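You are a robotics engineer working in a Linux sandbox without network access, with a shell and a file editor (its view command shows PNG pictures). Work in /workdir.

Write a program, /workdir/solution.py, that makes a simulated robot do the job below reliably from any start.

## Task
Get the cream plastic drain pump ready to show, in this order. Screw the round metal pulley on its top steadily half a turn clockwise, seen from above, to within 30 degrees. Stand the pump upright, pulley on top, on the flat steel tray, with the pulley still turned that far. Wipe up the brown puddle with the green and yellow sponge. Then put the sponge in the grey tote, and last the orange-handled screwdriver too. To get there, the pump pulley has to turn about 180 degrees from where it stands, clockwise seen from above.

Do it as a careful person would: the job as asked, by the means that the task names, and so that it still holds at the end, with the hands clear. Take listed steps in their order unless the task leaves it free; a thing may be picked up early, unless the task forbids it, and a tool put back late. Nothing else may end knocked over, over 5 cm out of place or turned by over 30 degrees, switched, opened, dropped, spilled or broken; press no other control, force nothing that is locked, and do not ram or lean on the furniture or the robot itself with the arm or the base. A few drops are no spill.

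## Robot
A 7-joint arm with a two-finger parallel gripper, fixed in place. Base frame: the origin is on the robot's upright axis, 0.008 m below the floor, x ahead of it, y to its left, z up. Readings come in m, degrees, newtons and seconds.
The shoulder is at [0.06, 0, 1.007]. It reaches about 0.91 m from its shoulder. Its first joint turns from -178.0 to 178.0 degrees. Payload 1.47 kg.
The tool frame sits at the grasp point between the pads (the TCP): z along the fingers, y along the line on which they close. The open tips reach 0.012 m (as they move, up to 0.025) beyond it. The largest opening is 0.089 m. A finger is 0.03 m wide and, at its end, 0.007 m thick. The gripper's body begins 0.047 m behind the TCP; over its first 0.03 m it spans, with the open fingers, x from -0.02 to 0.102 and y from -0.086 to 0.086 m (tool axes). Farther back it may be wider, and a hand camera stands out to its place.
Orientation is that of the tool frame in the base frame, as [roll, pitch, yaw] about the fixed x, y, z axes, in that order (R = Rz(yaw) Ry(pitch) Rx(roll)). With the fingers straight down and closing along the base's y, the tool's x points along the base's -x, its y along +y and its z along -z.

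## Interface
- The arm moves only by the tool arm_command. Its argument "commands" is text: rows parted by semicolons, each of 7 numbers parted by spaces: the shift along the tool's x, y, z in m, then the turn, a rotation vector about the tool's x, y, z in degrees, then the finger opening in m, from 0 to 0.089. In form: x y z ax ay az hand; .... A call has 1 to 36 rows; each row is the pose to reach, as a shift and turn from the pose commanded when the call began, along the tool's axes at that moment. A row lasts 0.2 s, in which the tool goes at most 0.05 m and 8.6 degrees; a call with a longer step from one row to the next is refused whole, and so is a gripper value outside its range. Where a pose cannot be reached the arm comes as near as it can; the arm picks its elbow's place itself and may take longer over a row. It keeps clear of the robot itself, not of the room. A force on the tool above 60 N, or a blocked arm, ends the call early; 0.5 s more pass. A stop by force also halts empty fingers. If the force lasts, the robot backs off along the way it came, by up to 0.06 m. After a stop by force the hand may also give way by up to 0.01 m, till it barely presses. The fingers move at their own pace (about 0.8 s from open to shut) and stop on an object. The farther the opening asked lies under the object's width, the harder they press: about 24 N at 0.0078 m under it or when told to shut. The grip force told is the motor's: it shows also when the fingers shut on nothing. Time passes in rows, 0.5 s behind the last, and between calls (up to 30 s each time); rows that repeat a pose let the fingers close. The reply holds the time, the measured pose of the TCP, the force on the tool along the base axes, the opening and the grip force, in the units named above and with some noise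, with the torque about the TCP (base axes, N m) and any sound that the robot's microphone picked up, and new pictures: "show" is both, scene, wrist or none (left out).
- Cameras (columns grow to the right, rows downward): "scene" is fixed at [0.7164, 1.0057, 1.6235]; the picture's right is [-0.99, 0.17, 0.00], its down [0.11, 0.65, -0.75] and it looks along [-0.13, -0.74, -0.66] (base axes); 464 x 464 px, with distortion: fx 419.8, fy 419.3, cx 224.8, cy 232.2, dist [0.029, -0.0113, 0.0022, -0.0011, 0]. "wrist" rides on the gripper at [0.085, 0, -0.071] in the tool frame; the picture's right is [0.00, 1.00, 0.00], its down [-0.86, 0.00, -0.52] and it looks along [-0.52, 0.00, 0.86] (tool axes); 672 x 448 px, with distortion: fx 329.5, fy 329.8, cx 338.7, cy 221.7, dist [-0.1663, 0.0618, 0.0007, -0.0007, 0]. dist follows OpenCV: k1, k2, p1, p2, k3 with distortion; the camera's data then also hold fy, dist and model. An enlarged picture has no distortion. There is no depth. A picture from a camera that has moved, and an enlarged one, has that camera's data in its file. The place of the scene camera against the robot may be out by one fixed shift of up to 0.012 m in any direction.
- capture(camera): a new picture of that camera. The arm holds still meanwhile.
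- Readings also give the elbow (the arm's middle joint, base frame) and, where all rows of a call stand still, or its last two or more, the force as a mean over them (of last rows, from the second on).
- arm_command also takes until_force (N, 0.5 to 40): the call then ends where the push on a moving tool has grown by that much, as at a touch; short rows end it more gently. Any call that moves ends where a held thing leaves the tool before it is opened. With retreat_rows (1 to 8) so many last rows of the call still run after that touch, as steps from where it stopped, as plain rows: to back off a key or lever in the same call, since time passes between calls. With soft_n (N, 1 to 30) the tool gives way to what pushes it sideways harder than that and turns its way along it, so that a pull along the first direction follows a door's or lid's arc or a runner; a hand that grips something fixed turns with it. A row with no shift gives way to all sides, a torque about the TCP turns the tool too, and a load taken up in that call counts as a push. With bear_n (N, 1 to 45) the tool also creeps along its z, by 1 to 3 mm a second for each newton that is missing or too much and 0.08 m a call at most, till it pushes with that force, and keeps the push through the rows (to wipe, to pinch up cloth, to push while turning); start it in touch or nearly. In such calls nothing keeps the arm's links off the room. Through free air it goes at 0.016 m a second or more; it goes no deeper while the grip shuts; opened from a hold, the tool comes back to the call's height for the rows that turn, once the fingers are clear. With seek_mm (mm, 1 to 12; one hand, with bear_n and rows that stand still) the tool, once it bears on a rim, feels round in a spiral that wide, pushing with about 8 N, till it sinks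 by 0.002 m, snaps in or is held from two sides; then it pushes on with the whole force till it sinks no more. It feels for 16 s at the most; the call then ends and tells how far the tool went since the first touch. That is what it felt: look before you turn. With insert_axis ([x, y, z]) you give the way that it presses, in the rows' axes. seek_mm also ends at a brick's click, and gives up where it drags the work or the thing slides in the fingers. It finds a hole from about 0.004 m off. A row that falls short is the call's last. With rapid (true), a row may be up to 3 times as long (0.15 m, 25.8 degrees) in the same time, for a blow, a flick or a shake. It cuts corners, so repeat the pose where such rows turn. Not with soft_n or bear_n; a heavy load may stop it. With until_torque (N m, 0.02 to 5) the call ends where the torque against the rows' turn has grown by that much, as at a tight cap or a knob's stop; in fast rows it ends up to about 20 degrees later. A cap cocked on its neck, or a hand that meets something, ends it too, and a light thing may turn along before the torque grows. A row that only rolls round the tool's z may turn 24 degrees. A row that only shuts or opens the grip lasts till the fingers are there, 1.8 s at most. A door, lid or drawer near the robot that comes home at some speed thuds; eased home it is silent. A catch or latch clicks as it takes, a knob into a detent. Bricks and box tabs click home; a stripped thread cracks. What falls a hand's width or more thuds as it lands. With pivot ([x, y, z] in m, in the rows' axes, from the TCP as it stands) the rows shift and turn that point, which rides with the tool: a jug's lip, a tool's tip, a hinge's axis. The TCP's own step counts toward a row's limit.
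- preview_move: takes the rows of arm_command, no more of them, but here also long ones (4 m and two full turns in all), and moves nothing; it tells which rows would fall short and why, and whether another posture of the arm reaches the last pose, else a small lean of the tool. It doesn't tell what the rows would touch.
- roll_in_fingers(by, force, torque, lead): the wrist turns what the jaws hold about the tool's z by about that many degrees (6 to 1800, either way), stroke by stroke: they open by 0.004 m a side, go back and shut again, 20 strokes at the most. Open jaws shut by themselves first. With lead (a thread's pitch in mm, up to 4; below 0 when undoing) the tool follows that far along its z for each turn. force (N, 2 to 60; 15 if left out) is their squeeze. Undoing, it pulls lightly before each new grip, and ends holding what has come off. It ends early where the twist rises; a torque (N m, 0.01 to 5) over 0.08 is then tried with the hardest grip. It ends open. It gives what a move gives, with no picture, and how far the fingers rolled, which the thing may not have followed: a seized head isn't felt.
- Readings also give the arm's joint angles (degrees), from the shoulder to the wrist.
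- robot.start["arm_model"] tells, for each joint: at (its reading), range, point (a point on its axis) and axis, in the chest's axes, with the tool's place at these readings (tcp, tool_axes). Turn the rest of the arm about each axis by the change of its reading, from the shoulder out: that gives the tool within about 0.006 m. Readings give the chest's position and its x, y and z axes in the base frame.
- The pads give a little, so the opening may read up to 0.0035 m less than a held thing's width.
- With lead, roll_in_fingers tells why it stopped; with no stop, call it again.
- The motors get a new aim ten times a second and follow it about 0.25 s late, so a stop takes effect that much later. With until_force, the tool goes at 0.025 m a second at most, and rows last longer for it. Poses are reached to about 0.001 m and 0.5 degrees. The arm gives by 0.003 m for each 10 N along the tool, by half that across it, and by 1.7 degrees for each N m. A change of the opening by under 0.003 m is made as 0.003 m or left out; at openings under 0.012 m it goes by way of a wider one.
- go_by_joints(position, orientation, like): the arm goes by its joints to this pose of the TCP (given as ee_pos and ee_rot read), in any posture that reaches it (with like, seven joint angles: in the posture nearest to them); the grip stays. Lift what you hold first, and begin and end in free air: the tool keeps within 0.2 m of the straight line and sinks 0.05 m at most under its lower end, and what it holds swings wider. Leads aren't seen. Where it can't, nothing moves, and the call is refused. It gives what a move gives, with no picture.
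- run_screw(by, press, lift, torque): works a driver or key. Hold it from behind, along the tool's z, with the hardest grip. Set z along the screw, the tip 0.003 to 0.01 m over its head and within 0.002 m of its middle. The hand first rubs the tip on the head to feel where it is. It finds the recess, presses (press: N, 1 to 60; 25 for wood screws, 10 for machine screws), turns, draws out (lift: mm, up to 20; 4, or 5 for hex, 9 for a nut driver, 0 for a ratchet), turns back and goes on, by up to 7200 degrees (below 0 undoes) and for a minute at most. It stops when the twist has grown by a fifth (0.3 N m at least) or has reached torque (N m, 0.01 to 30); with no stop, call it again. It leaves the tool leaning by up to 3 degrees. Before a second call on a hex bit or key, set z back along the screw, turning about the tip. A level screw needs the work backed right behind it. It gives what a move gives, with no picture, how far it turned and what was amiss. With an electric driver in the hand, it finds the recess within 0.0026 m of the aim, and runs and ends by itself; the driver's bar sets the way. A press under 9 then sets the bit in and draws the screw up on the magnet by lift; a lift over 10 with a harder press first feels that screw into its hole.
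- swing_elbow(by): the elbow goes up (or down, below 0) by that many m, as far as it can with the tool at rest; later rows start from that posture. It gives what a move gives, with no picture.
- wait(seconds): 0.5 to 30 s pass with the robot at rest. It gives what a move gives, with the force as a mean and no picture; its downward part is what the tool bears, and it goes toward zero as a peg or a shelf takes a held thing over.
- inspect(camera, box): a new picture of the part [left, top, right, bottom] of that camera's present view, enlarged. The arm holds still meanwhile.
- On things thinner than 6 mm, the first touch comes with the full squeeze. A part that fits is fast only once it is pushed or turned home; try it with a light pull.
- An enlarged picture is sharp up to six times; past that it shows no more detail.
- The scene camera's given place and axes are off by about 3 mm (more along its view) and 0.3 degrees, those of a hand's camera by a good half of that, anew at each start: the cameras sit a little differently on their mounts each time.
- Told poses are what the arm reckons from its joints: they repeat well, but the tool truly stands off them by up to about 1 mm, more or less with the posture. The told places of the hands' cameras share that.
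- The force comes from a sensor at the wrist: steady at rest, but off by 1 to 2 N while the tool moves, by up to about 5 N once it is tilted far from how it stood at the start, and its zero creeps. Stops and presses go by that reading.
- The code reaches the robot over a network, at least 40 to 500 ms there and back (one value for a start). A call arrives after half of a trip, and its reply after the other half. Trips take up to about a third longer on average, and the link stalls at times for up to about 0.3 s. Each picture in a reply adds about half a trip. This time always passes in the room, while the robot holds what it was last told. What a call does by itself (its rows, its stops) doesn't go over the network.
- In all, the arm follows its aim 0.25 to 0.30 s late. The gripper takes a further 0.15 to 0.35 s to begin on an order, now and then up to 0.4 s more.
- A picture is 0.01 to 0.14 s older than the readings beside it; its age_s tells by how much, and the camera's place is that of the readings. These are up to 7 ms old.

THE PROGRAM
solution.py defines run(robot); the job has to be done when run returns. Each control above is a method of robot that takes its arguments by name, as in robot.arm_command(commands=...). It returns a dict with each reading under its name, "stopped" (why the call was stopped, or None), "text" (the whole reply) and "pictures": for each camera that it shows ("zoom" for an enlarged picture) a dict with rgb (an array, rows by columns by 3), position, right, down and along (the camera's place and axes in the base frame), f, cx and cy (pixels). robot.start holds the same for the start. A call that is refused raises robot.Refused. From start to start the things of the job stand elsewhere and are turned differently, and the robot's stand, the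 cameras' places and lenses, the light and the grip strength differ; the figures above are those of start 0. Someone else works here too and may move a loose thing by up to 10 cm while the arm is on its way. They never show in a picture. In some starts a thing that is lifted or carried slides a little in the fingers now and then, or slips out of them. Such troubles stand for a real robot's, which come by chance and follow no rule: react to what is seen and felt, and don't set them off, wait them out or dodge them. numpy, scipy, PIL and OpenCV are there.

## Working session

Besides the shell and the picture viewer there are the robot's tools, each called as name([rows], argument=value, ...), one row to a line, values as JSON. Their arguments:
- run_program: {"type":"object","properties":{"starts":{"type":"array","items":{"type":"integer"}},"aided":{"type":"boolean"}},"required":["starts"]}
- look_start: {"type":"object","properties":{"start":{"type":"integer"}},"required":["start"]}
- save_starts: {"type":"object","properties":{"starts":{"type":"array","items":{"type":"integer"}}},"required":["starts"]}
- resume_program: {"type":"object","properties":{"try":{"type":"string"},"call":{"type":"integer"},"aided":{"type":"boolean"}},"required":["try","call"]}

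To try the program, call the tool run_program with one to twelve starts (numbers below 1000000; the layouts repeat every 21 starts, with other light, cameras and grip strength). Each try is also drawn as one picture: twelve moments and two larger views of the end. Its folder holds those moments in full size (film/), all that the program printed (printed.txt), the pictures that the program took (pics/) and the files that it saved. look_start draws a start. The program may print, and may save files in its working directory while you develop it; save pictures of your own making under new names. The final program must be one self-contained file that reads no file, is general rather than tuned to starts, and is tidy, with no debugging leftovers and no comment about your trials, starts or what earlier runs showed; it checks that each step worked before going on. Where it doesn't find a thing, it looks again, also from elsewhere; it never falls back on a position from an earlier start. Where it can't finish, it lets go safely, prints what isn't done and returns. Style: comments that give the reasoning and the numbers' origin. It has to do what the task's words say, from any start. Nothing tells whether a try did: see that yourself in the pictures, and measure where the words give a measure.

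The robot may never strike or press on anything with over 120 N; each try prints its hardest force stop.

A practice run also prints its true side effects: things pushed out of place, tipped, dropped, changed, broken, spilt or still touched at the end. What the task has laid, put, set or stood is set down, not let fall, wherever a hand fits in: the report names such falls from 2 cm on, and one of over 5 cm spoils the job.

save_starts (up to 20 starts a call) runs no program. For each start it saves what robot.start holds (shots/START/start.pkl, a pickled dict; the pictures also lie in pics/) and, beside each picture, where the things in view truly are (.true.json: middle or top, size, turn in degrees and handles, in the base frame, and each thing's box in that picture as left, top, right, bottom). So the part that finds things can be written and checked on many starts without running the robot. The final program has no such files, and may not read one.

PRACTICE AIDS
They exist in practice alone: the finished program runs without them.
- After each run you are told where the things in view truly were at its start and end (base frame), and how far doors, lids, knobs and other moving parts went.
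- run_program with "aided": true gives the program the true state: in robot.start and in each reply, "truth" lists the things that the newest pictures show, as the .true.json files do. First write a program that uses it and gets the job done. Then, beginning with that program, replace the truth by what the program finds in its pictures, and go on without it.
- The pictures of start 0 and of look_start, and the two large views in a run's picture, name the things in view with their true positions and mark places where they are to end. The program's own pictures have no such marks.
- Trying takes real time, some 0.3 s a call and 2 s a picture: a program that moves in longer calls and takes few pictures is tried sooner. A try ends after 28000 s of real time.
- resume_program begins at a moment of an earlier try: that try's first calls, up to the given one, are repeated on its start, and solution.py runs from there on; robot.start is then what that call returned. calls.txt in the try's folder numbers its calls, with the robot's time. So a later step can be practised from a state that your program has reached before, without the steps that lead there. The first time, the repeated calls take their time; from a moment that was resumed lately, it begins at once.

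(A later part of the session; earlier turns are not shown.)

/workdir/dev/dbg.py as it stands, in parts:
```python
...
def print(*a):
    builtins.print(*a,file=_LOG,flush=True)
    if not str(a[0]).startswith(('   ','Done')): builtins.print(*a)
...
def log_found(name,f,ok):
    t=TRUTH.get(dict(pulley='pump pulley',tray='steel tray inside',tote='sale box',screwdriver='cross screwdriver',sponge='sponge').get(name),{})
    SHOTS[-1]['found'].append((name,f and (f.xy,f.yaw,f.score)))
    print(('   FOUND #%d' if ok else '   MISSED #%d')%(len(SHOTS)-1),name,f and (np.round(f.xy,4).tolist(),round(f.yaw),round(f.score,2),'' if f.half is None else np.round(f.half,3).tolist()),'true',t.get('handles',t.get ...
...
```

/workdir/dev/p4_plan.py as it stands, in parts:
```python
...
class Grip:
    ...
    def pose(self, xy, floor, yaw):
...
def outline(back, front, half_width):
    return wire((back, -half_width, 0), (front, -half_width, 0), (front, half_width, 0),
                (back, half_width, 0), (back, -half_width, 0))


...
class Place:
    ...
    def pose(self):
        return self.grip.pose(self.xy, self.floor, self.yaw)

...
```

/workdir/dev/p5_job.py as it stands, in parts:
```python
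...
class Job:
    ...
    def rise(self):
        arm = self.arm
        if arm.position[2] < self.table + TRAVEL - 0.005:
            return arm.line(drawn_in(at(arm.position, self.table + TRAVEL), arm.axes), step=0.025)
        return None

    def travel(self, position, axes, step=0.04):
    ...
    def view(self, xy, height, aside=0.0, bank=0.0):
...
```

View /workdir/view/a.png

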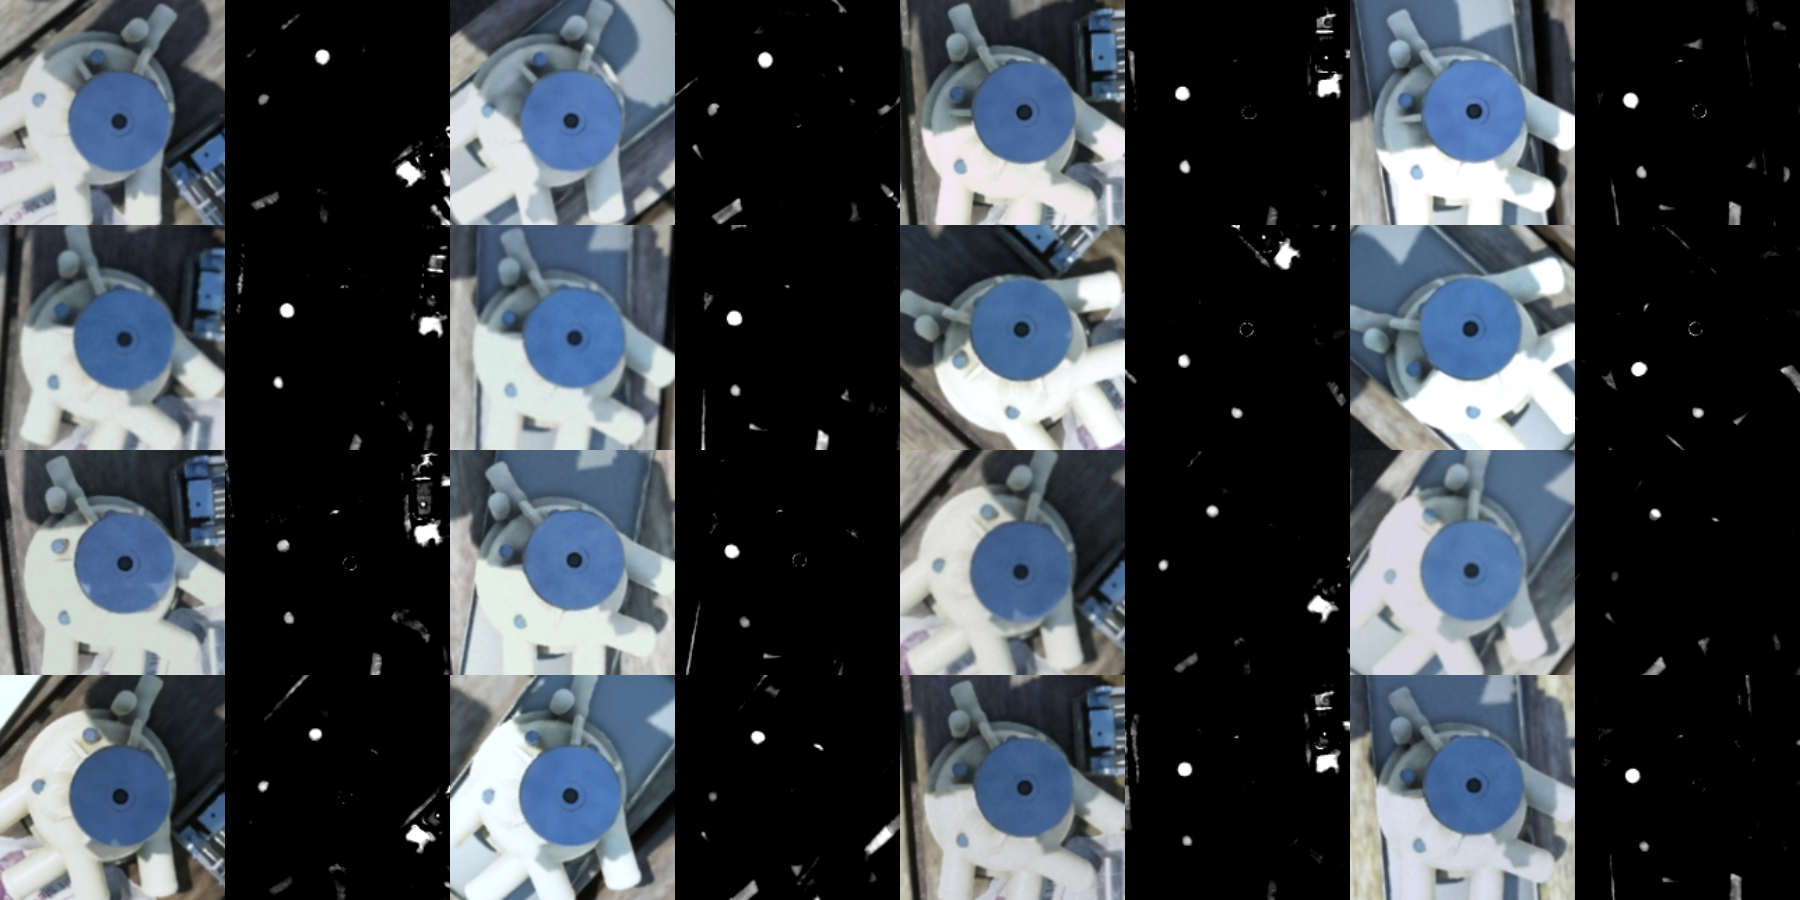

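```bash
cd /workdir && mkdir -p dev/old && cp dev/p[0-9]*.py dev/old/ && cat > dev/p1_arm.py <<'E'
"""Get the drain pump ready to show.

In order: turn the pulley half a turn clockwise, stand the pump on the tray, wipe up the puddle,
put the sponge in the tote, then the screwdriver.

Everything is found with the wrist camera. Its pictures are redrawn as maps seen from above at the
height of the face that is looked for, where each thing has its true size and shape. Much of the
work lies at the edge of the arm's reach, so grips are planned with a leaning hand, against a model
of the arm's reach and of the room round the hand. Each step is a loop of look, act and look again:
a thing that was moved or has slipped is simply found anew, and a step ends only once it is seen or
felt to be done.

Lengths are in m, angles in degrees, forces in N, all in the base frame unless said otherwise.
"""
from dataclasses import dataclass, replace
from functools import lru_cache
from itertools import product

import cv2
import numpy as np
from scipy import ndimage, optimize
from scipy.spatial.transform import Rotation

# ------------------------------------------------------------------ the arm

SHOULDER = np.array([0.06, 0.0, 1.007])  # from the robot's description
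OPEN = 0.089  # the largest opening
# From the arm's model: the wrist's centre lies this far behind the TCP and beside the tool's axis,
# and upper arm and forearm (0.2977 + 0.3511) hold it this far from the shoulder at the most.
WRIST_BACK, WRIST_ASIDE, FULL_STRETCH = 0.2468, 0.076, 0.6488
# Near full stretch the elbow has to swing fast for a small step of the tool, so some slack is kept:
# a little for slow moves, more for travel.
HARD_STRETCH, EASY_STRETCH = FULL_STRETCH - 0.005, FULL_STRETCH - 0.009

ORIGIN = np.zeros(2)
UP = np.array([0.0, 0.0, 1.0])
FINGERS_DOWN = np.diag([1.0, -1.0, -1.0])  # with the camera on the side of +x


def heading(degrees):
    return np.array([np.cos(np.radians(degrees)), np.sin(np.radians(degrees))])


def spin(degrees):
    cos, sin = heading(degrees)
    return np.array([[cos, -sin, 0.0], [sin, cos, 0.0], [0.0, 0.0, 1.0]])


def turned(points, degrees):
    return np.asarray(points) @ spin(degrees)[:2, :2].T


def angle_of(vector):
    return float(np.degrees(np.arctan2(vector[1], vector[0])))


def wrap(degrees):
    return (degrees + 180) % 360 - 180


def bearing(point):
    return angle_of(point[:2] - SHOULDER[:2])


def radius(point):
    return float(np.linalg.norm(point[:2] - SHOULDER[:2]))


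def at(xy, z):
    return np.array([xy[0], xy[1], z])


def polar(degrees, distance, z):
    return at(SHOULDER[:2] + distance * heading(degrees), z)


def hand(yaw, lean=0.0, bank=0.0):
    """Tool axes with the camera's side toward yaw, the fingers leaning that way and banked to the left."""
    return Rotation.from_euler("ZXY", [yaw, bank, -lean], degrees=True).as_matrix() @ FINGERS_DOWN


def turn_between(a, b):
    return float(np.degrees(Rotation.from_matrix(a.T @ b).magnitude()))


def stretch(position, axes):
    """How far the wrist's centre is from the shoulder in the best posture for this pose."""
    arm = position - WRIST_BACK * axes[:, 2] - SHOULDER
    along = arm @ axes[:, 2]
    across = np.sqrt(np.maximum(np.sum(arm * arm, axis=-1) - along ** 2, 0))
    return np.hypot(along, across - WRIST_ASIDE)


def drawn_in(position, axes, limit=EASY_STRETCH):
    """The position, moved level toward the shoulder until it is within reach."""
    while stretch(position, axes) > limit and radius(position) > 0.3:
        position = polar(bearing(position), radius(position) - 0.002, position[2])
    return position


def to_arc(position, axes):
    """A pose as bearing, radius, height, and the hand's tilt and roll against that bearing.

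    A straight line in these numbers swings round the shoulder and never winds up the wrist.
    """
    turn = bearing(position)
    local = spin(-turn) @ axes
    swing = Rotation.align_vectors([local[:, 2]], [-UP])[0]
    roll = angle_of(swing.inv().apply(local[:, 0]))
    return np.array([turn, radius(position), position[2], *swing.as_rotvec()[:2], roll])


def from_arc(arc):
    swing = Rotation.from_rotvec([arc[3], arc[4], 0.0]).as_matrix()
    return polar(*arc[:3]), spin(arc[0]) @ swing @ spin(arc[5]) @ FINGERS_DOWN


class Arm:
    """Moves to poses in the base frame. Each move returns why it ended early, or None.

    Rows count from the pose last commanded, which differs from the measured one under load, so
    the commanded pose is kept here.
    """

    def __init__(self, robot):
        self.robot = robot
        self.reply = robot.start
        self.position, self.axes = self.measured()
        self.opening = OPEN

    def measured(self):
        return (np.array(self.reply["ee_pos"]),
                Rotation.from_euler("xyz", self.reply["ee_rot"], degrees=True).as_matrix())

    def follow(self, poses, **options):
        for first in range(0, len(poses), 36):  # a call takes 36 rows
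            part = poses[first:first + 36]
            rows = [[*self.axes.T @ (position - self.position),
                     *Rotation.from_matrix(self.axes.T @ axes).as_rotvec(degrees=True), self.opening]
                    for position, axes in part]
            text = "; ".join(" ".join(f"{value:.5f}" for value in row) for row in rows)
            self.reply = self.robot.arm_command(commands=text, **options)
            stopped = self.reply["stopped"] or (None if self.is_at(*part[-1]) else "fell short")
            if stopped:
                self.settle_on([(self.position, self.axes)] + part)
                log_move(self, stopped)  #DBG
                return stopped
            self.position, self.axes = part[-1]
            log_move(self, stopped)  #DBG
        return None

    def is_at(self, position, axes):
        """Within 8 mm and 3 degrees, twice what the arm gives under the loads of this job."""
        now = self.measured()
        return np.linalg.norm(now[0] - position) < 0.008 and turn_between(now[1], axes) < 3

    def settle_on(self, poses):
        """After a stop the arm is commanded to the place on its path where it halted."""
        position, axes = self.measured()
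        places = []
        for (p0, a0), (p1, a1) in zip(poses, poses[1:]):
            turn = Rotation.from_matrix(a0.T @ a1).as_rotvec()
            for share in np.linspace(0, 1, 41):
                p, a = p0 + share * (p1 - p0), a0 @ Rotation.from_rotvec(share * turn).as_matrix()
                # Poses are reached to 1 mm and 0.5 degrees, so a degree counts as 2 mm.
                places.append((np.hypot(np.linalg.norm(p - position), 0.002 * turn_between(a, axes)), p, a))
        miss, *pose = min(places, key=lambda place: place[0])
        self.position, self.axes = pose if miss < 0.004 else (position, axes)

    def line(self, position, step=0.02, **options):
        """Straight there with the hand as it is, in rows of that length at most."""
        count = int(np.linalg.norm(position - self.position) / step) + 1
        return self.follow([(p, self.axes) for p in np.linspace(self.position, position, count + 1)[1:]], **options)

    def arc(self, position, axes, step=0.04):
        """Round the shoulder to a pose, in rows under the limits of 0.05 m and 8.6 degrees."""
        begin, end = to_arc(self.position, self.axes), to_arc(position, axes)
        change = end - begin
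        length = np.linalg.norm([np.radians(change[0]) * max(begin[1], end[1]), change[1], change[2]])
        turn = abs(change[0]) + np.degrees(np.hypot(change[3], change[4])) + abs(change[5])
        count = int(max(length / step, turn / 8)) + 1
        poses = [from_arc(begin + change * k / count) for k in range(1, count + 1)]
        return self.follow([(drawn_in(*pose), pose[1]) for pose in poses])

    def fingers(self, opening):
        self.opening = opening
        return self.follow([(self.position, self.axes)])

    def cramped(self):
        """Whether the arm has drifted into a flipped wrist or a twisted shoulder, which cost reach."""
        joints = self.reply["joint angles"]
        return joints[5] < -10 or max(abs(joints[2]), abs(joints[4])) > 100

    def unfold(self, position, axes):
        """Go to a pose in the plain posture: elbow up, no twist in the arm, wrist bent downward."""
        try:
            self.reply = self.robot.go_by_joints(
                position=position.tolist(),
                orientation=Rotation.from_matrix(axes).as_euler("xyz", degrees=True).tolist(),
                like=[bearing(position), 0, 0, 100, 0, 60, 0])
            self.position, self.axes = (position, axes) if self.is_at(position, axes) else self.measured()
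            log_move(self, "UNFOLD")  #DBG
        except self.robot.Refused:  # no safe way by the joints: keep the posture
            print("UNFOLD refused")  #DBG
            self.arc(position, axes)

    def grips(self):
        """Whether the fingers press on something. Free ones read about 0 N, and on nothing they meet."""
        return self.reply["width"] > 0.002 and self.reply["finger_force"] > 2

    def upward_force(self):
        """The force on the tool at rest, where the sensor is steady."""
        self.reply = self.robot.wait(seconds=0.5)
        return self.reply["contact_force"][2]
E
cat > dev/p2_cam.py <<'E'


# ------------------------------------------------------------------ maps from pictures

# What the hand hides in the left half of the wrist picture, in pixels: the open finger, and a
# finger with something held. The right half is its mirror image.
FINGER_OUTLINE = np.array([[0, 448], [0, 425], [80, 378], [125, 362], [178, 266], [218, 264], [238, 318],
                           [222, 380], [200, 430], [339, 430], [339, 448]])
LADEN_OUTLINE = np.array([[30, 448], [165, 350], [215, 255], [240, 255], [240, 0], [339, 0], [339, 448]])


def prepared(picture, laden=False):
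    """The picture with a mask of its clear part, and with colour cast and brightness evened out.

    Most of what is pale and not burnt out is bleached wood, which serves as a grey of level 200.
    """
    rgb = picture["rgb"].astype(np.float32)
    clear = np.ones(rgb.shape[:2], np.uint8)
    left = LADEN_OUTLINE if laden else FINGER_OUTLINE
    for side in (left, [677, 0] + left * [-1, 1]):
        cv2.fillPoly(clear, [side], 0)
    low, high = rgb.min(axis=2), rgb.max(axis=2)
    pale = (low > 0.6 * high) & (low > np.median(low)) & (high < 250)
    if pale.sum() > 1000:
        rgb /= np.median(rgb[pale] / rgb[pale].mean(axis=1, keepdims=True), axis=0)
    return dict(picture, rgb=rgb * (200 / max(np.percentile(rgb.mean(axis=2), 85), 1)), clear=clear)


def project(picture, points):
    """Columns and rows of points, by OpenCV's lens model."""
    offset = points - picture["position"]
    depth = np.maximum(offset @ picture["along"], 1e-3)
    x, y = offset @ picture["right"] / depth, offset @ picture["down"] / depth
    k1, k2, p1, p2, k3 = picture.get("dist", np.zeros(5))
    r2 = x * x + y * y
    gain = 1 + r2 * (k1 + r2 * (k2 + r2 * k3))
    x, y = (x * gain + 2 * p1 * x * y + p2 * (r2 + 2 * x * x),
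            y * gain + p1 * (r2 + 2 * y * y) + 2 * p2 * x * y)
    return picture["cx"] + picture["f"] * x, picture["cy"] + picture.get("fy", picture["f"]) * y


def grid(centre, half, cell):
    steps = np.arange(-round(half / cell), round(half / cell) + 1) * cell
    return np.stack(np.meshgrid(centre[0] + steps, centre[1] + steps), axis=-1)


def blurred(layer, cells):
    return cv2.GaussianBlur(layer, (0, 0), cells)


def from_above(picture, xy, z):
    """The colours of a level grid at height z, and which of its cells the picture shows."""
    maps = [m.astype(np.float32) for m in project(picture, np.dstack([xy, np.full(xy.shape[:2], z)]))]
    # Smoothed to the size of a cell first, so that neither grain nor fine print makes false edges.
    pixels_per_cell = (xy[0, 1, 0] - xy[0, 0, 0]) * picture["f"] / (picture["position"][2] - z)
    smooth = blurred(picture["rgb"], max(0.6, 0.35 * pixels_per_cell))
    rgb = cv2.remap(smooth, *maps, cv2.INTER_LINEAR, borderMode=cv2.BORDER_REPLICATE)
    return rgb, cv2.remap(picture["clear"], *maps, cv2.INTER_NEAREST) > 0


def ramp(value, zero, one):
    return np.clip((value - zero) / (one - zero), 0, 1)


def edges(rgb):
    """Edges as complex numbers of twice their normal's angle, so that it is all one which side is darker.

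    Their size levels off at 1 above a contrast of 9 %: a grey rim counts as much as a hard shadow.
    """
    log = np.log(rgb + 20)
    dx, dy = cv2.Sobel(log, -1, 1, 0, scale=0.25), cv2.Sobel(log, -1, 0, 1, scale=0.25)
    doubled = (dx * dx - dy * dy).mean(axis=2) + 2j * (dx * dy).mean(axis=2)
    return doubled / (np.abs(doubled) + 0.09 ** 2)


def along_normal(values, normal):
    """Of edges: +1 where they have that normal, -1 where they cross it. Other layers pass unchanged."""
    if np.iscomplexobj(values):
        cos, sin = heading(2 * normal).astype(np.float32)
        return values.real * cos + values.imag * sin
    return values


def hues(rgb, low, high):
    """1 for a clear colour with a hue in that range. Wood and its shadows have a saturation under 0.2."""
    hue, saturation, value = cv2.split(cv2.cvtColor(rgb, cv2.COLOR_RGB2HSV))
    within = ramp((high - low) / 2 - np.abs(wrap(hue - (low + high) / 2)), -3, 3)
    return within * ramp(saturation, 0.2, 0.36) * ramp(value * saturation, 8, 16)


def dark_marks(rgb, cell):
    """1 where a dot or line some 7 mm across is a quarter darker than what lies round it."""
    grey = np.log(rgb.mean(axis=2) + 20)
    return ramp(blurred(grey, 0.007 / cell) - grey, 0.0, 0.25)


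def orange(rgb, cell):
    """Orange, with white highlights of up to 8 mm on it filled in."""
    size = 2 * round(0.004 / cell) + 1
    return cv2.morphologyEx(hues(rgb, 0, 50), cv2.MORPH_CLOSE, np.ones((size, size), np.uint8))


# Hues on the colour wheel: red 0, yellow 60, green 120, blue 240. Levels go by the wood's 200.
LAYERS = dict(
    edge=lambda rgb, cell: edges(rgb),
    plain=lambda rgb, cell: 1 - np.abs(edges(rgb)),
    mark=dark_marks,
    orange=orange,
    not_orange=lambda rgb, cell: 1 - orange(rgb, cell),
    bare=lambda rgb, cell: 1 - hues(rgb, 0, 175),
    green=lambda rgb, cell: hues(rgb, 105, 175),
    green_or_yellow=lambda rgb, cell: hues(rgb, 105, 175) + hues(rgb, 43, 70),
    blue=lambda rgb, cell: hues(rgb, 195, 235),
    brown=lambda rgb, cell: hues(rgb, -5, 46) * ramp(rgb.max(axis=2), 190, 150),
    # Liquid is a deep brown (saturation over 0.4), unlike the pale damp mark that a wipe leaves.
    wet=lambda rgb, cell: LAYERS["brown"](rgb, cell) * (rgb.min(axis=2) < 0.6 * rgb.max(axis=2)),
    black=lambda rgb, cell: ramp(rgb.max(axis=2), 170, 120) * (1 - hues(rgb, 0, 175)))


class Map:
    """A square of the level plane at height z. Its layers are means over the pictures that show a cell,
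    so what lies in that plane stays sharp while glare and things at other heights fade."""

    def __init__(self, pictures, centre, half, z, cell):
        self.xy, self.cell = grid(centre, half, cell), cell
        self.views = [from_above(picture, self.xy, z) for picture in pictures]
        self.count = sum(seen.astype(np.float32) for _, seen in self.views)
        self.layers = {}

    def layer(self, name):
        if name not in self.layers:
            total = sum(LAYERS[name](rgb, self.cell) * seen for rgb, seen in self.views)
            self.layers[name] = total / np.maximum(self.count, 1)
        return self.layers[name]

    def distance(self, xy):
        return np.linalg.norm(self.xy - xy, axis=2)

    def sample(self, name, points, normal=0.0):
        index = (points - self.xy[0, 0]) / self.cell
        values = ndimage.map_coordinates(self.layer(name), [index[..., 1], index[..., 0]], order=1)
        return along_normal(values, normal)

    def mean_over(self, name, points, normal=0.0):
        """For every cell, the layer's mean over these points laid round it."""
        index = np.round(points / self.cell).astype(int)
        reach = np.abs(index).max()
        kernel = np.zeros((2 * reach + 1,) * 2, np.float32)
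        np.add.at(kernel, (index[:, 1] + reach, index[:, 0] + reach), 1 / len(points))
        return cv2.filter2D(along_normal(self.layer(name), normal), -1, kernel, borderType=cv2.BORDER_CONSTANT)

    def best(self, score, allowed):
        score = np.where(allowed, score, -1)
        index = np.unravel_index(score.argmax(), score.shape)
        return float(score[index]), self.xy[index]
E
cat > dev/p3_find.py <<'E'


# ------------------------------------------------------------------ the things and how to find them

# The things' own measures. Heights count from what they stand on; halves are along and across.
PULLEY_RADIUS, PULLEY_TOP = 0.029, 0.136
FOOT_RADIUS, NOZZLE_RADIUS, HOUSING_TOP, BOLT_TOP = 0.064, 0.125, 0.095, 0.08
TRAY_HALF, TRAY_RIM, TRAY_FLOOR = np.array([0.14, 0.07]), 0.011, 0.002
TOTE_HALF, TOTE_RIM, TOTE_FLOOR = np.array([0.2, 0.15]), 0.12, 0.004
TOTE_LIP, TOTE_INSIDE = 0.0125, np.array([0.1825, 0.1325])
SPONGE_HALF, SPONGE_HEIGHT = np.array([0.047, 0.032]), 0.031
HANDLE_RADIUS, HANDLE_HALF, DRIVER_TIP = 0.016, 0.054, 0.15  # from the handle's middle


@dataclass
class Found:
    """Where a thing lies. Of the screwdriver: the handle's middle and the way to the tip."""
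    xy: np.ndarray
    yaw: float
    score: float = 1.0
    points: np.ndarray = None  # of a coloured patch: its square millimetres
    half: np.ndarray = None  # and half its length and width


def patch(x0, x1, y0, y1, step=0.002):
    xs, ys = (np.linspace(a, b, int(abs(b - a) / step) + 1) for a, b in ((x0, x1), (y0, y1)))
    return np.stack(np.meshgrid(xs, ys), axis=-1).reshape(-1, 2)


def ring(inner, outer):
    points = patch(-outer, outer, -outer, outer, outer / 12.5)
    distance = np.linalg.norm(points, axis=1)
    return points[(distance >= inner) & (distance <= outer)]


def frame(x0, x1, y):
    return np.vstack([patch(x0, x1, -y, -y), patch(x0, x1, y, y), patch(x0, x0, -y, y), patch(x1, x1, -y, y)])


def box_pattern(half, insets):
    """Edges along four sides, short of the rounded corners, round a plain floor."""
    x, y = half
    end = np.vstack([patch(x - inset, x - inset, 0.015 - y, y - 0.015) for inset in insets])
    side = np.vstack([patch(0.015 - x, x - 0.015, y - inset, y - inset) for inset in insets])
    return [[("edge", end, 0)], [("edge", -end, 0)], [("edge", side, 90)], [("edge", -side, 90)],
            [("plain", patch(0.025 - x, x - 0.025, 0.025 - y, y - 0.025, 0.01), 0)]]


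# A pattern is a list of features that all have to be there. A feature is the mean over its parts,
# and a part is a layer, points in the thing's own frame and, for edges, their normal.
TRAY_PATTERN = box_pattern(TRAY_HALF, [0.0, 0.002])
# The plain top of the tote's lip keeps its inner edge from being taken for the outer one.
LIP_MIDDLE = TOTE_HALF - TOTE_LIP / 2
TOTE_PATTERN = box_pattern(TOTE_HALF, [0.0, TOTE_LIP]) + [[("plain", frame(-LIP_MIDDLE[0], *LIP_MIDDLE), 0)]]
# The pulley mirrors the blue sky and has a dark bore. Its arcs are pooled, as a bolt may blur one.
PULLEY_ARCS = [("edge", PULLEY_RADIUS * heading(a + np.arange(-20, 21, 5)).T, a) for a in range(0, 360, 45)]
PULLEY_PATTERN = [PULLEY_ARCS[0::2], PULLEY_ARCS[1::2],
                  [("blue", ring(0.009, 0.024), 0)], [("mark", ring(0, 0.004), 0)]]
# The screwdriver: an orange end, a black sleeve, an orange collar and a thin shaft.
DRIVER_PATTERN = [[("orange", patch(-0.051, -0.039, -0.012, 0.012), 0)],
                  [("not_orange", frame(-0.059, -0.033, 0.02), 0)],
                  [("black", patch(-0.034, 0.022, -0.011, 0.011), 0)],
                  [("orange", patch(0.028, 0.047, -0.01, 0.01), 0)],
                  [("not_orange", frame(0.022, 0.054, 0.016), 0)],
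                  [("edge", patch(0.056, 0.13, -0.003, 0.003, 0.006), 90), ("mark", patch(0.056, 0.14, 0, 0), 0)]]


@dataclass
class Looks:
    height: float  # of the face that is looked for
    least: float  # the score that it has to reach
    pattern: list = None
    yaws: range = range(1)
    colour: str = None  # for a patch of colour, in place of a pattern
    sizes: tuple = ((0, 0), (1, 1))  # its least and greatest half length and width


# A place that lacks one feature scores 0.42 at the most (see rating). Things known by faint edges
# alone never come near 1, and are asked for less. The sponge's sizes allow for its lying on edge.
THINGS = dict(pulley=Looks(PULLEY_TOP, 0.45, PULLEY_PATTERN),
              tray=Looks(TRAY_RIM - 0.002, 0.42, TRAY_PATTERN, range(0, 180, 3)),
              tote=Looks(TOTE_RIM, 0.35, TOTE_PATTERN, range(0, 180, 2)),
              screwdriver=Looks(HANDLE_RADIUS, 0.5, DRIVER_PATTERN, range(0, 360, 5)),
              sponge=Looks(SPONGE_HEIGHT - 0.002, 0.45, colour="green_or_yellow",
                           sizes=((0.035, 0.012), (0.062, 0.042))),
              puddle=Looks(0.0, 0.6, colour="brown"))


def rating(features):
    """Half the features' mean and half the weakest of them: 1 for a perfect fit."""
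    return (features.mean(axis=0) + features.min(axis=0)) / 2


def feature_maps(chart, pattern, yaw):
    return np.array([np.mean([chart.mean_over(name, turned(points, yaw), normal + yaw)
                              for name, points, normal in feature], axis=0) for feature in pattern])


def features_at(chart, pattern, xy, yaw):
    return np.array([np.mean([chart.sample(name, turned(points, yaw) + xy, normal + yaw).mean()
                              for name, points, normal in feature]) for feature in pattern])


def polished(chart, pattern, xy, yaw):
    """The best fit next to a pose, as its mean, place and yaw. The search runs in mm and degrees."""
    seed = np.array([*1000 * xy, yaw])
    fit = optimize.minimize(lambda pose: -features_at(chart, pattern, pose[:2] / 1000, pose[2]).mean(), seed,
                            method="Nelder-Mead",
                            options=dict(initial_simplex=seed + 2 * np.eye(4, 3), xatol=0.1, fatol=3e-4))
    return -fit.fun, fit.x[:2] / 1000, float(fit.x[2])


def match(pictures, looks, z, near, within):
    """The best place for a pattern: searched on a 4 mm map, refined on a 2 mm map."""
    pattern = looks.pattern
    size = max(np.linalg.norm(points, axis=1).max() for feature in pattern for _, points, _ in feature)
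    coarse = Map(pictures, near, within + size, z, 0.004)
    allowed = coarse.distance(near) <= within
    _, xy, yaw = max(((*coarse.best(rating(feature_maps(coarse, pattern, yaw)), allowed), yaw) for yaw in looks.yaws),
                     key=lambda fit: fit[0])
    # The coarse map may take a neighbouring edge for the right one, or one end for the other.
    fine, fits = Map(pictures, xy, size + 0.02, z, 0.002), []
    for way in (yaw, (yaw + 180) % 360):
        if way in looks.yaws:
            way = polished(fine, pattern, xy, way)[2]
            _, place = fine.best(feature_maps(fine, pattern, way).mean(axis=0), fine.distance(xy) < 0.02)
            fits.append(polished(fine, pattern, place, way))
    _, xy, yaw = max(fits, key=lambda fit: fit[0])
    GROUPS[:] = [*features_at(coarse, pattern, xy, yaw), abs(fits[0][0] - fits[-1][0])]  #DBG
    return Found(xy, yaw, float(rating(features_at(coarse, pattern, xy, yaw))))


def colour_patch(pictures, looks, z, near, within):
    """The best patch of a colour: a core of 28 mm radius with mostly bare table round it, unlike a lawn."""
    coarse = Map(pictures, near, within + 0.09, z, 0.004)
    scores = (coarse.mean_over(looks.colour, ring(0, 0.028))
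              * ramp(coarse.mean_over("bare", ring(0.065, 0.09)), 0.1, 0.7))
    allowed = coarse.distance(near) <= within
    for _ in range(4):
        score, xy = coarse.best(scores, allowed)
        allowed &= coarse.distance(xy) > 0.06
        fine = Map(pictures, xy, 0.12, z, 0.001)
        mask = ndimage.binary_opening(fine.layer(looks.colour) > 0.5, iterations=2)
        # With the sponge's green face up, the yellow is its sides, which would widen the outline.
        green = ndimage.binary_opening(fine.layer("green") > 0.5, iterations=2) & mask
        core = fine.distance(xy) < 0.03
        labels, _ = ndimage.label(green if green[core].sum() > 0.7 * mask[core].sum() else mask)
        if labels[core].any():
            points = fine.xy[labels == 1 + np.bincount(labels[core])[1:].argmax()]
            centre, size, yaw = cv2.minAreaRect((1000 * points).astype(np.float32))
            half = np.array([max(size), min(size)]) / 2000
            if np.all((looks.sizes[0] < half) & (half < looks.sizes[1])):
                return Found(np.array(centre) / 1000, yaw + 90 * (size[1] > size[0]), score, points, half)
    return Found(near, 0.0, 0.0)


def find(name, pictures, floor, near, within, demand=1.0):
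    """The thing within that distance of a place, or None. Demand scales the score asked for."""
    looks = THINGS[name]
    found = (match if looks.pattern else colour_patch)(pictures, looks, floor + looks.height, near, within)
    log_found(name, found, found.score >= demand * looks.least)  #DBG
    return found if found.score >= demand * looks.least else None


def has_moved(name, picture, known, floor):
    """Whether a place up to 0.1 m away fits the thing better than the known one, give or take 15 mm.

    No score is asked for, since from next to the fingers only part of a thing may be in view.
    """
    looks = THINGS[name]
    pattern = looks.pattern or [[(looks.colour, turned(known.points - known.xy, -known.yaw), 0)]]
    chart = Map([picture], known.xy, 0.1 + DRIVER_TIP, floor + looks.height, 0.003)
    _, xy = chart.best(feature_maps(chart, pattern, known.yaw).mean(axis=0), chart.distance(known.xy) <= 0.1)
    print('   MOVED?', name, np.round(1000 * (xy - known.xy)), round(_, 2))  #DBG
    return np.linalg.norm(xy - known.xy) > 0.015


def table_height(pictures):
    """The height at which the wood's grain in neighbouring pictures of a sweep falls together."""
    def agreement(z, cell):
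        total = 0.0
        for pair in zip(pictures, pictures[1:]):
            middle = (pair[0]["position"] + pair[1]["position"]) / 2
            xy = grid(polar(bearing(middle), 0.75, z), 0.25, cell)  # where both look, within reach
            both = 1.0
            for picture in pair:
                rgb, seen = from_above(picture, xy, z)
                grey = np.log(rgb.mean(axis=2) + 20)
                detail = blurred(grey, 0.8) - blurred(grey, 3)
                both = both * seen * detail / np.sqrt(blurred(detail ** 2, 4) + 1e-4)
            total += both.mean()
        return total

    # A table is about 0.76 m high; 0.1 m either way leaves out the benches and the ground.
    rough = max(np.arange(0.66, 0.86, 0.008), key=lambda z: agreement(z, 0.005))
    return max(rough + np.arange(-0.007, 0.0075, 0.001), key=lambda z: agreement(z, 0.003))


def bolt_marks(picture, pulley, floor):
    """The housing's bolts by radius and degree: small spots, bluer than the cream plastic round them."""
    chart = Map([picture], pulley, 0.08, floor + BOLT_TOP, 0.001)
    rgb, seen = chart.views[0]
    blueness = np.log((rgb[..., 2] + 10) / (rgb[..., 0] + 10))
    # The heads are 10 mm across and stand about 48 mm from the axis.
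    spots = cv2.morphologyEx(blueness, cv2.MORPH_TOPHAT, cv2.getStructuringElement(cv2.MORPH_ELLIPSE, (15, 15)))
    chart.layers["bolt"] = blurred(ramp(spots, 0.15, 0.35), 1.5) * seen
    radii = np.arange(0.039, 0.058, 0.001)
    return chart.sample("bolt", pulley + radii[:, None, None] * heading(np.arange(360)).T)


def housing_turn(before, after, turns):
    """Which of these turns (anticlockwise) lays the earlier bolt marks on the later; 0 if none does."""
    overlap = np.array([(np.roll(before, turn, axis=1) * after).sum() for turn in turns])
    overlap /= np.linalg.norm(before) * np.linalg.norm(after) + 1e-6
    print('   bolts', turns[overlap.argmax()], overlap.max())  #DBG
    return float(turns[overlap.argmax()]) if overlap.max() > 0.45 else 0.0
E
grep -h bolts runs/01[01]_*/log.txt | awk '{printf "%s/%.2f ", $2,$3}'
```

```text
-5/0.89 4/0.78 -7/0.96 -1/0.96 -9/0.97 3/0.97 -10/0.98 -1/0.99 3/0.97 -7/0.88 3/0.91 -8/0.99 0/0.99 -8/0.96 0/0.97 -9/0.95 0/0.91 -9/0.97 0/0.94 -4/0.93 -2/0.83 -9/0.95 1/0.96 -8/0.98 -1/0.83 -8/0.97 -1/0.98 -8/0.95 -1/0.92 -9/0.97 1/0.95 -7/0.95 0/0.96 
```

```bash
cd /workdir && ls dev dev/old && cat dev/build.sh && cat dev/p1_arm.py
```

```text
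dev:
base0.py
build.sh
d.py
dbg.py
ev.py
ev2.py
fp.py
lg.sh
mont.py
old
p1_arm.py
p2_cam.py
p3_find.py
p4_plan.py
p5_job.py
runs.py
sh.py
t1.py
t2.py
t3.py
t4.py
t5.py
truth.py

dev/old:
p1_arm.py
p2_cam.py
p3_find.py
p4_plan.py
p5_job.py
#!/bin/bash
cd /workdir
if [ "$1" = final ]; then cat dev/p[0-9]*.py | grep -v '#DBG' > solution.py; else cat dev/p[0-9]*.py dev/dbg.py > solution.py; fi
python3 -m py_compile solution.py && wc -l solution.py; rm -rf __pycache__
"""Get the drain pump ready to show.

In order: turn the pulley half a turn clockwise, stand the pump on the tray, wipe up the puddle,
put the sponge in the tote, then the screwdriver.

Everything is found with the wrist camera. Its pictures are redrawn as maps seen from above at the
height of the face that is looked for, where each thing has its true size and shape. Much of the
work lies at the edge of the arm's reach, so grips are planned with a leaning hand, against a model
of the arm's reach and of the room round the hand. Each step is a loop of look, act and look again:
a thing that was moved or has slipped is simply found anew, and a step ends only once it is seen or
felt to be done.

Lengths are in m, angles in degrees, forces in N, all in the base frame unless said otherwise.
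"""
from dataclasses import dataclass, replace
from functools import lru_cache
from itertools import product

import cv2
import numpy as np
from scipy import ndimage, optimize
from scipy.spatial.transform import Rotation

# ------------------------------------------------------------------ the arm

SHOULDER = np.array([0.06, 0.0, 1.007])  # from the robot's description
OPEN = 0.089  # the largest opening
# From the arm's model: the wrist's centre lies this far behind the TCP and beside the tool's axis,
# and upper arm and forearm (0.2977 + 0.3511) hold it this far from the shoulder at the most.
WRIST_BACK, WRIST_ASIDE, FULL_STRETCH = 0.2468, 0.076, 0.6488
# Near full stretch the elbow has to swing fast for a small step of the tool, so some slack is kept:
# a little for slow moves, more for travel.
HARD_STRETCH, EASY_STRETCH = FULL_STRETCH - 0.005, FULL_STRETCH - 0.009

ORIGIN = np.zeros(2)
UP = np.array([0.0, 0.0, 1.0])
FINGERS_DOWN = np.diag([1.0, -1.0, -1.0])  # with the camera on the side of +x


def heading(degrees):
    return np.array([np.cos(np.radians(degrees)), np.sin(np.radians(degrees))])


def spin(degrees):
    cos, sin = heading(degrees)
    return np.array([[cos, -sin, 0.0], [sin, cos, 0.0], [0.0, 0.0, 1.0]])


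def turned(points, degrees):
    return np.asarray(points) @ spin(degrees)[:2, :2].T


def angle_of(vector):
    return float(np.degrees(np.arctan2(vector[1], vector[0])))


def wrap(degrees):
    return (degrees + 180) % 360 - 180


def bearing(point):
    return angle_of(point[:2] - SHOULDER[:2])


def radius(point):
    return float(np.linalg.norm(point[:2] - SHOULDER[:2]))


def at(xy, z):
    return np.array([xy[0], xy[1], z])


def polar(degrees, distance, z):
    return at(SHOULDER[:2] + distance * heading(degrees), z)


def hand(yaw, lean=0.0, bank=0.0):
    """Tool axes with the camera's side toward yaw, the fingers leaning that way and banked to the left."""
    return Rotation.from_euler("ZXY", [yaw, bank, -lean], degrees=True).as_matrix() @ FINGERS_DOWN


def turn_between(a, b):
    return float(np.degrees(Rotation.from_matrix(a.T @ b).magnitude()))


def stretch(position, axes):
    """How far the wrist's centre is from the shoulder in the best posture for this pose."""
    arm = position - WRIST_BACK * axes[:, 2] - SHOULDER
    along = arm @ axes[:, 2]
    across = np.sqrt(np.maximum(np.sum(arm * arm, axis=-1) - along ** 2, 0))
    return np.hypot(along, across - WRIST_ASIDE)


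def drawn_in(position, axes, limit=EASY_STRETCH):
    """The position, moved level toward the shoulder until it is within reach."""
    while stretch(position, axes) > limit and radius(position) > 0.3:
        position = polar(bearing(position), radius(position) - 0.002, position[2])
    return position


def to_arc(position, axes):
    """A pose as bearing, radius, height, and the hand's tilt and roll against that bearing.

    A straight line in these numbers swings round the shoulder and never winds up the wrist.
    """
    turn = bearing(position)
    local = spin(-turn) @ axes
    swing = Rotation.align_vectors([local[:, 2]], [-UP])[0]
    roll = angle_of(swing.inv().apply(local[:, 0]))
    return np.array([turn, radius(position), position[2], *swing.as_rotvec()[:2], roll])


def from_arc(arc):
    swing = Rotation.from_rotvec([arc[3], arc[4], 0.0]).as_matrix()
    return polar(*arc[:3]), spin(arc[0]) @ swing @ spin(arc[5]) @ FINGERS_DOWN


class Arm:
    """Moves to poses in the base frame. Each move returns why it ended early, or None.

    Rows count from the pose last commanded, which differs from the measured one under load, so
    the commanded pose is kept here.
    """

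    def __init__(self, robot):
        self.robot = robot
        self.reply = robot.start
        self.position, self.axes = self.measured()
        self.opening = OPEN

    def measured(self):
        return (np.array(self.reply["ee_pos"]),
                Rotation.from_euler("xyz", self.reply["ee_rot"], degrees=True).as_matrix())

    def follow(self, poses, **options):
        for first in range(0, len(poses), 36):  # a call takes 36 rows
            part = poses[first:first + 36]
            rows = [[*self.axes.T @ (position - self.position),
                     *Rotation.from_matrix(self.axes.T @ axes).as_rotvec(degrees=True), self.opening]
                    for position, axes in part]
            text = "; ".join(" ".join(f"{value:.5f}" for value in row) for row in rows)
            self.reply = self.robot.arm_command(commands=text, **options)
            stopped = self.reply["stopped"] or (None if self.is_at(*part[-1]) else "fell short")
            if stopped:
                self.settle_on([(self.position, self.axes)] + part)
                log_move(self, stopped)  #DBG
                return stopped
            self.position, self.axes = part[-1]
            log_move(self, stopped)  #DBG
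        return None

    def is_at(self, position, axes):
        """Within 8 mm and 3 degrees, twice what the arm gives under the loads of this job."""
        now = self.measured()
        return np.linalg.norm(now[0] - position) < 0.008 and turn_between(now[1], axes) < 3

    def settle_on(self, poses):
        """After a stop the arm is commanded to the place on its path where it halted."""
        position, axes = self.measured()
        places = []
        for (p0, a0), (p1, a1) in zip(poses, poses[1:]):
            turn = Rotation.from_matrix(a0.T @ a1).as_rotvec()
            for share in np.linspace(0, 1, 41):
                p, a = p0 + share * (p1 - p0), a0 @ Rotation.from_rotvec(share * turn).as_matrix()
                # Poses are reached to 1 mm and 0.5 degrees, so a degree counts as 2 mm.
                places.append((np.hypot(np.linalg.norm(p - position), 0.002 * turn_between(a, axes)), p, a))
        miss, *pose = min(places, key=lambda place: place[0])
        self.position, self.axes = pose if miss < 0.004 else (position, axes)

    def line(self, position, step=0.02, **options):
        """Straight there with the hand as it is, in rows of that length at most."""
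        count = int(np.linalg.norm(position - self.position) / step) + 1
        return self.follow([(p, self.axes) for p in np.linspace(self.position, position, count + 1)[1:]], **options)

    def arc(self, position, axes, step=0.04):
        """Round the shoulder to a pose, in rows under the limits of 0.05 m and 8.6 degrees."""
        begin, end = to_arc(self.position, self.axes), to_arc(position, axes)
        change = end - begin
        length = np.linalg.norm([np.radians(change[0]) * max(begin[1], end[1]), change[1], change[2]])
        turn = abs(change[0]) + np.degrees(np.hypot(change[3], change[4])) + abs(change[5])
        count = int(max(length / step, turn / 8)) + 1
        poses = [from_arc(begin + change * k / count) for k in range(1, count + 1)]
        return self.follow([(drawn_in(*pose), pose[1]) for pose in poses])

    def fingers(self, opening):
        self.opening = opening
        return self.follow([(self.position, self.axes)])

    def cramped(self):
        """Whether the arm has drifted into a flipped wrist or a twisted shoulder, which cost reach."""
        joints = self.reply["joint angles"]
        return joints[5] < -10 or max(abs(joints[2]), abs(joints[4])) > 100

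    def unfold(self, position, axes):
        """Go to a pose in the plain posture: elbow up, no twist in the arm, wrist bent downward."""
        try:
            self.reply = self.robot.go_by_joints(
                position=position.tolist(),
                orientation=Rotation.from_matrix(axes).as_euler("xyz", degrees=True).tolist(),
                like=[bearing(position), 0, 0, 100, 0, 60, 0])
            self.position, self.axes = (position, axes) if self.is_at(position, axes) else self.measured()
            log_move(self, "UNFOLD")  #DBG
        except self.robot.Refused:  # no safe way by the joints: keep the posture
            print("UNFOLD refused")  #DBG
            self.arc(position, axes)

    def grips(self):
        """Whether the fingers press on something. Free ones read about 0 N, and on nothing they meet."""
        return self.reply["width"] > 0.002 and self.reply["finger_force"] > 2

    def upward_force(self):
        """The force on the tool at rest, where the sensor is steady."""
        self.reply = self.robot.wait(seconds=0.5)
        return self.reply["contact_force"][2]
```

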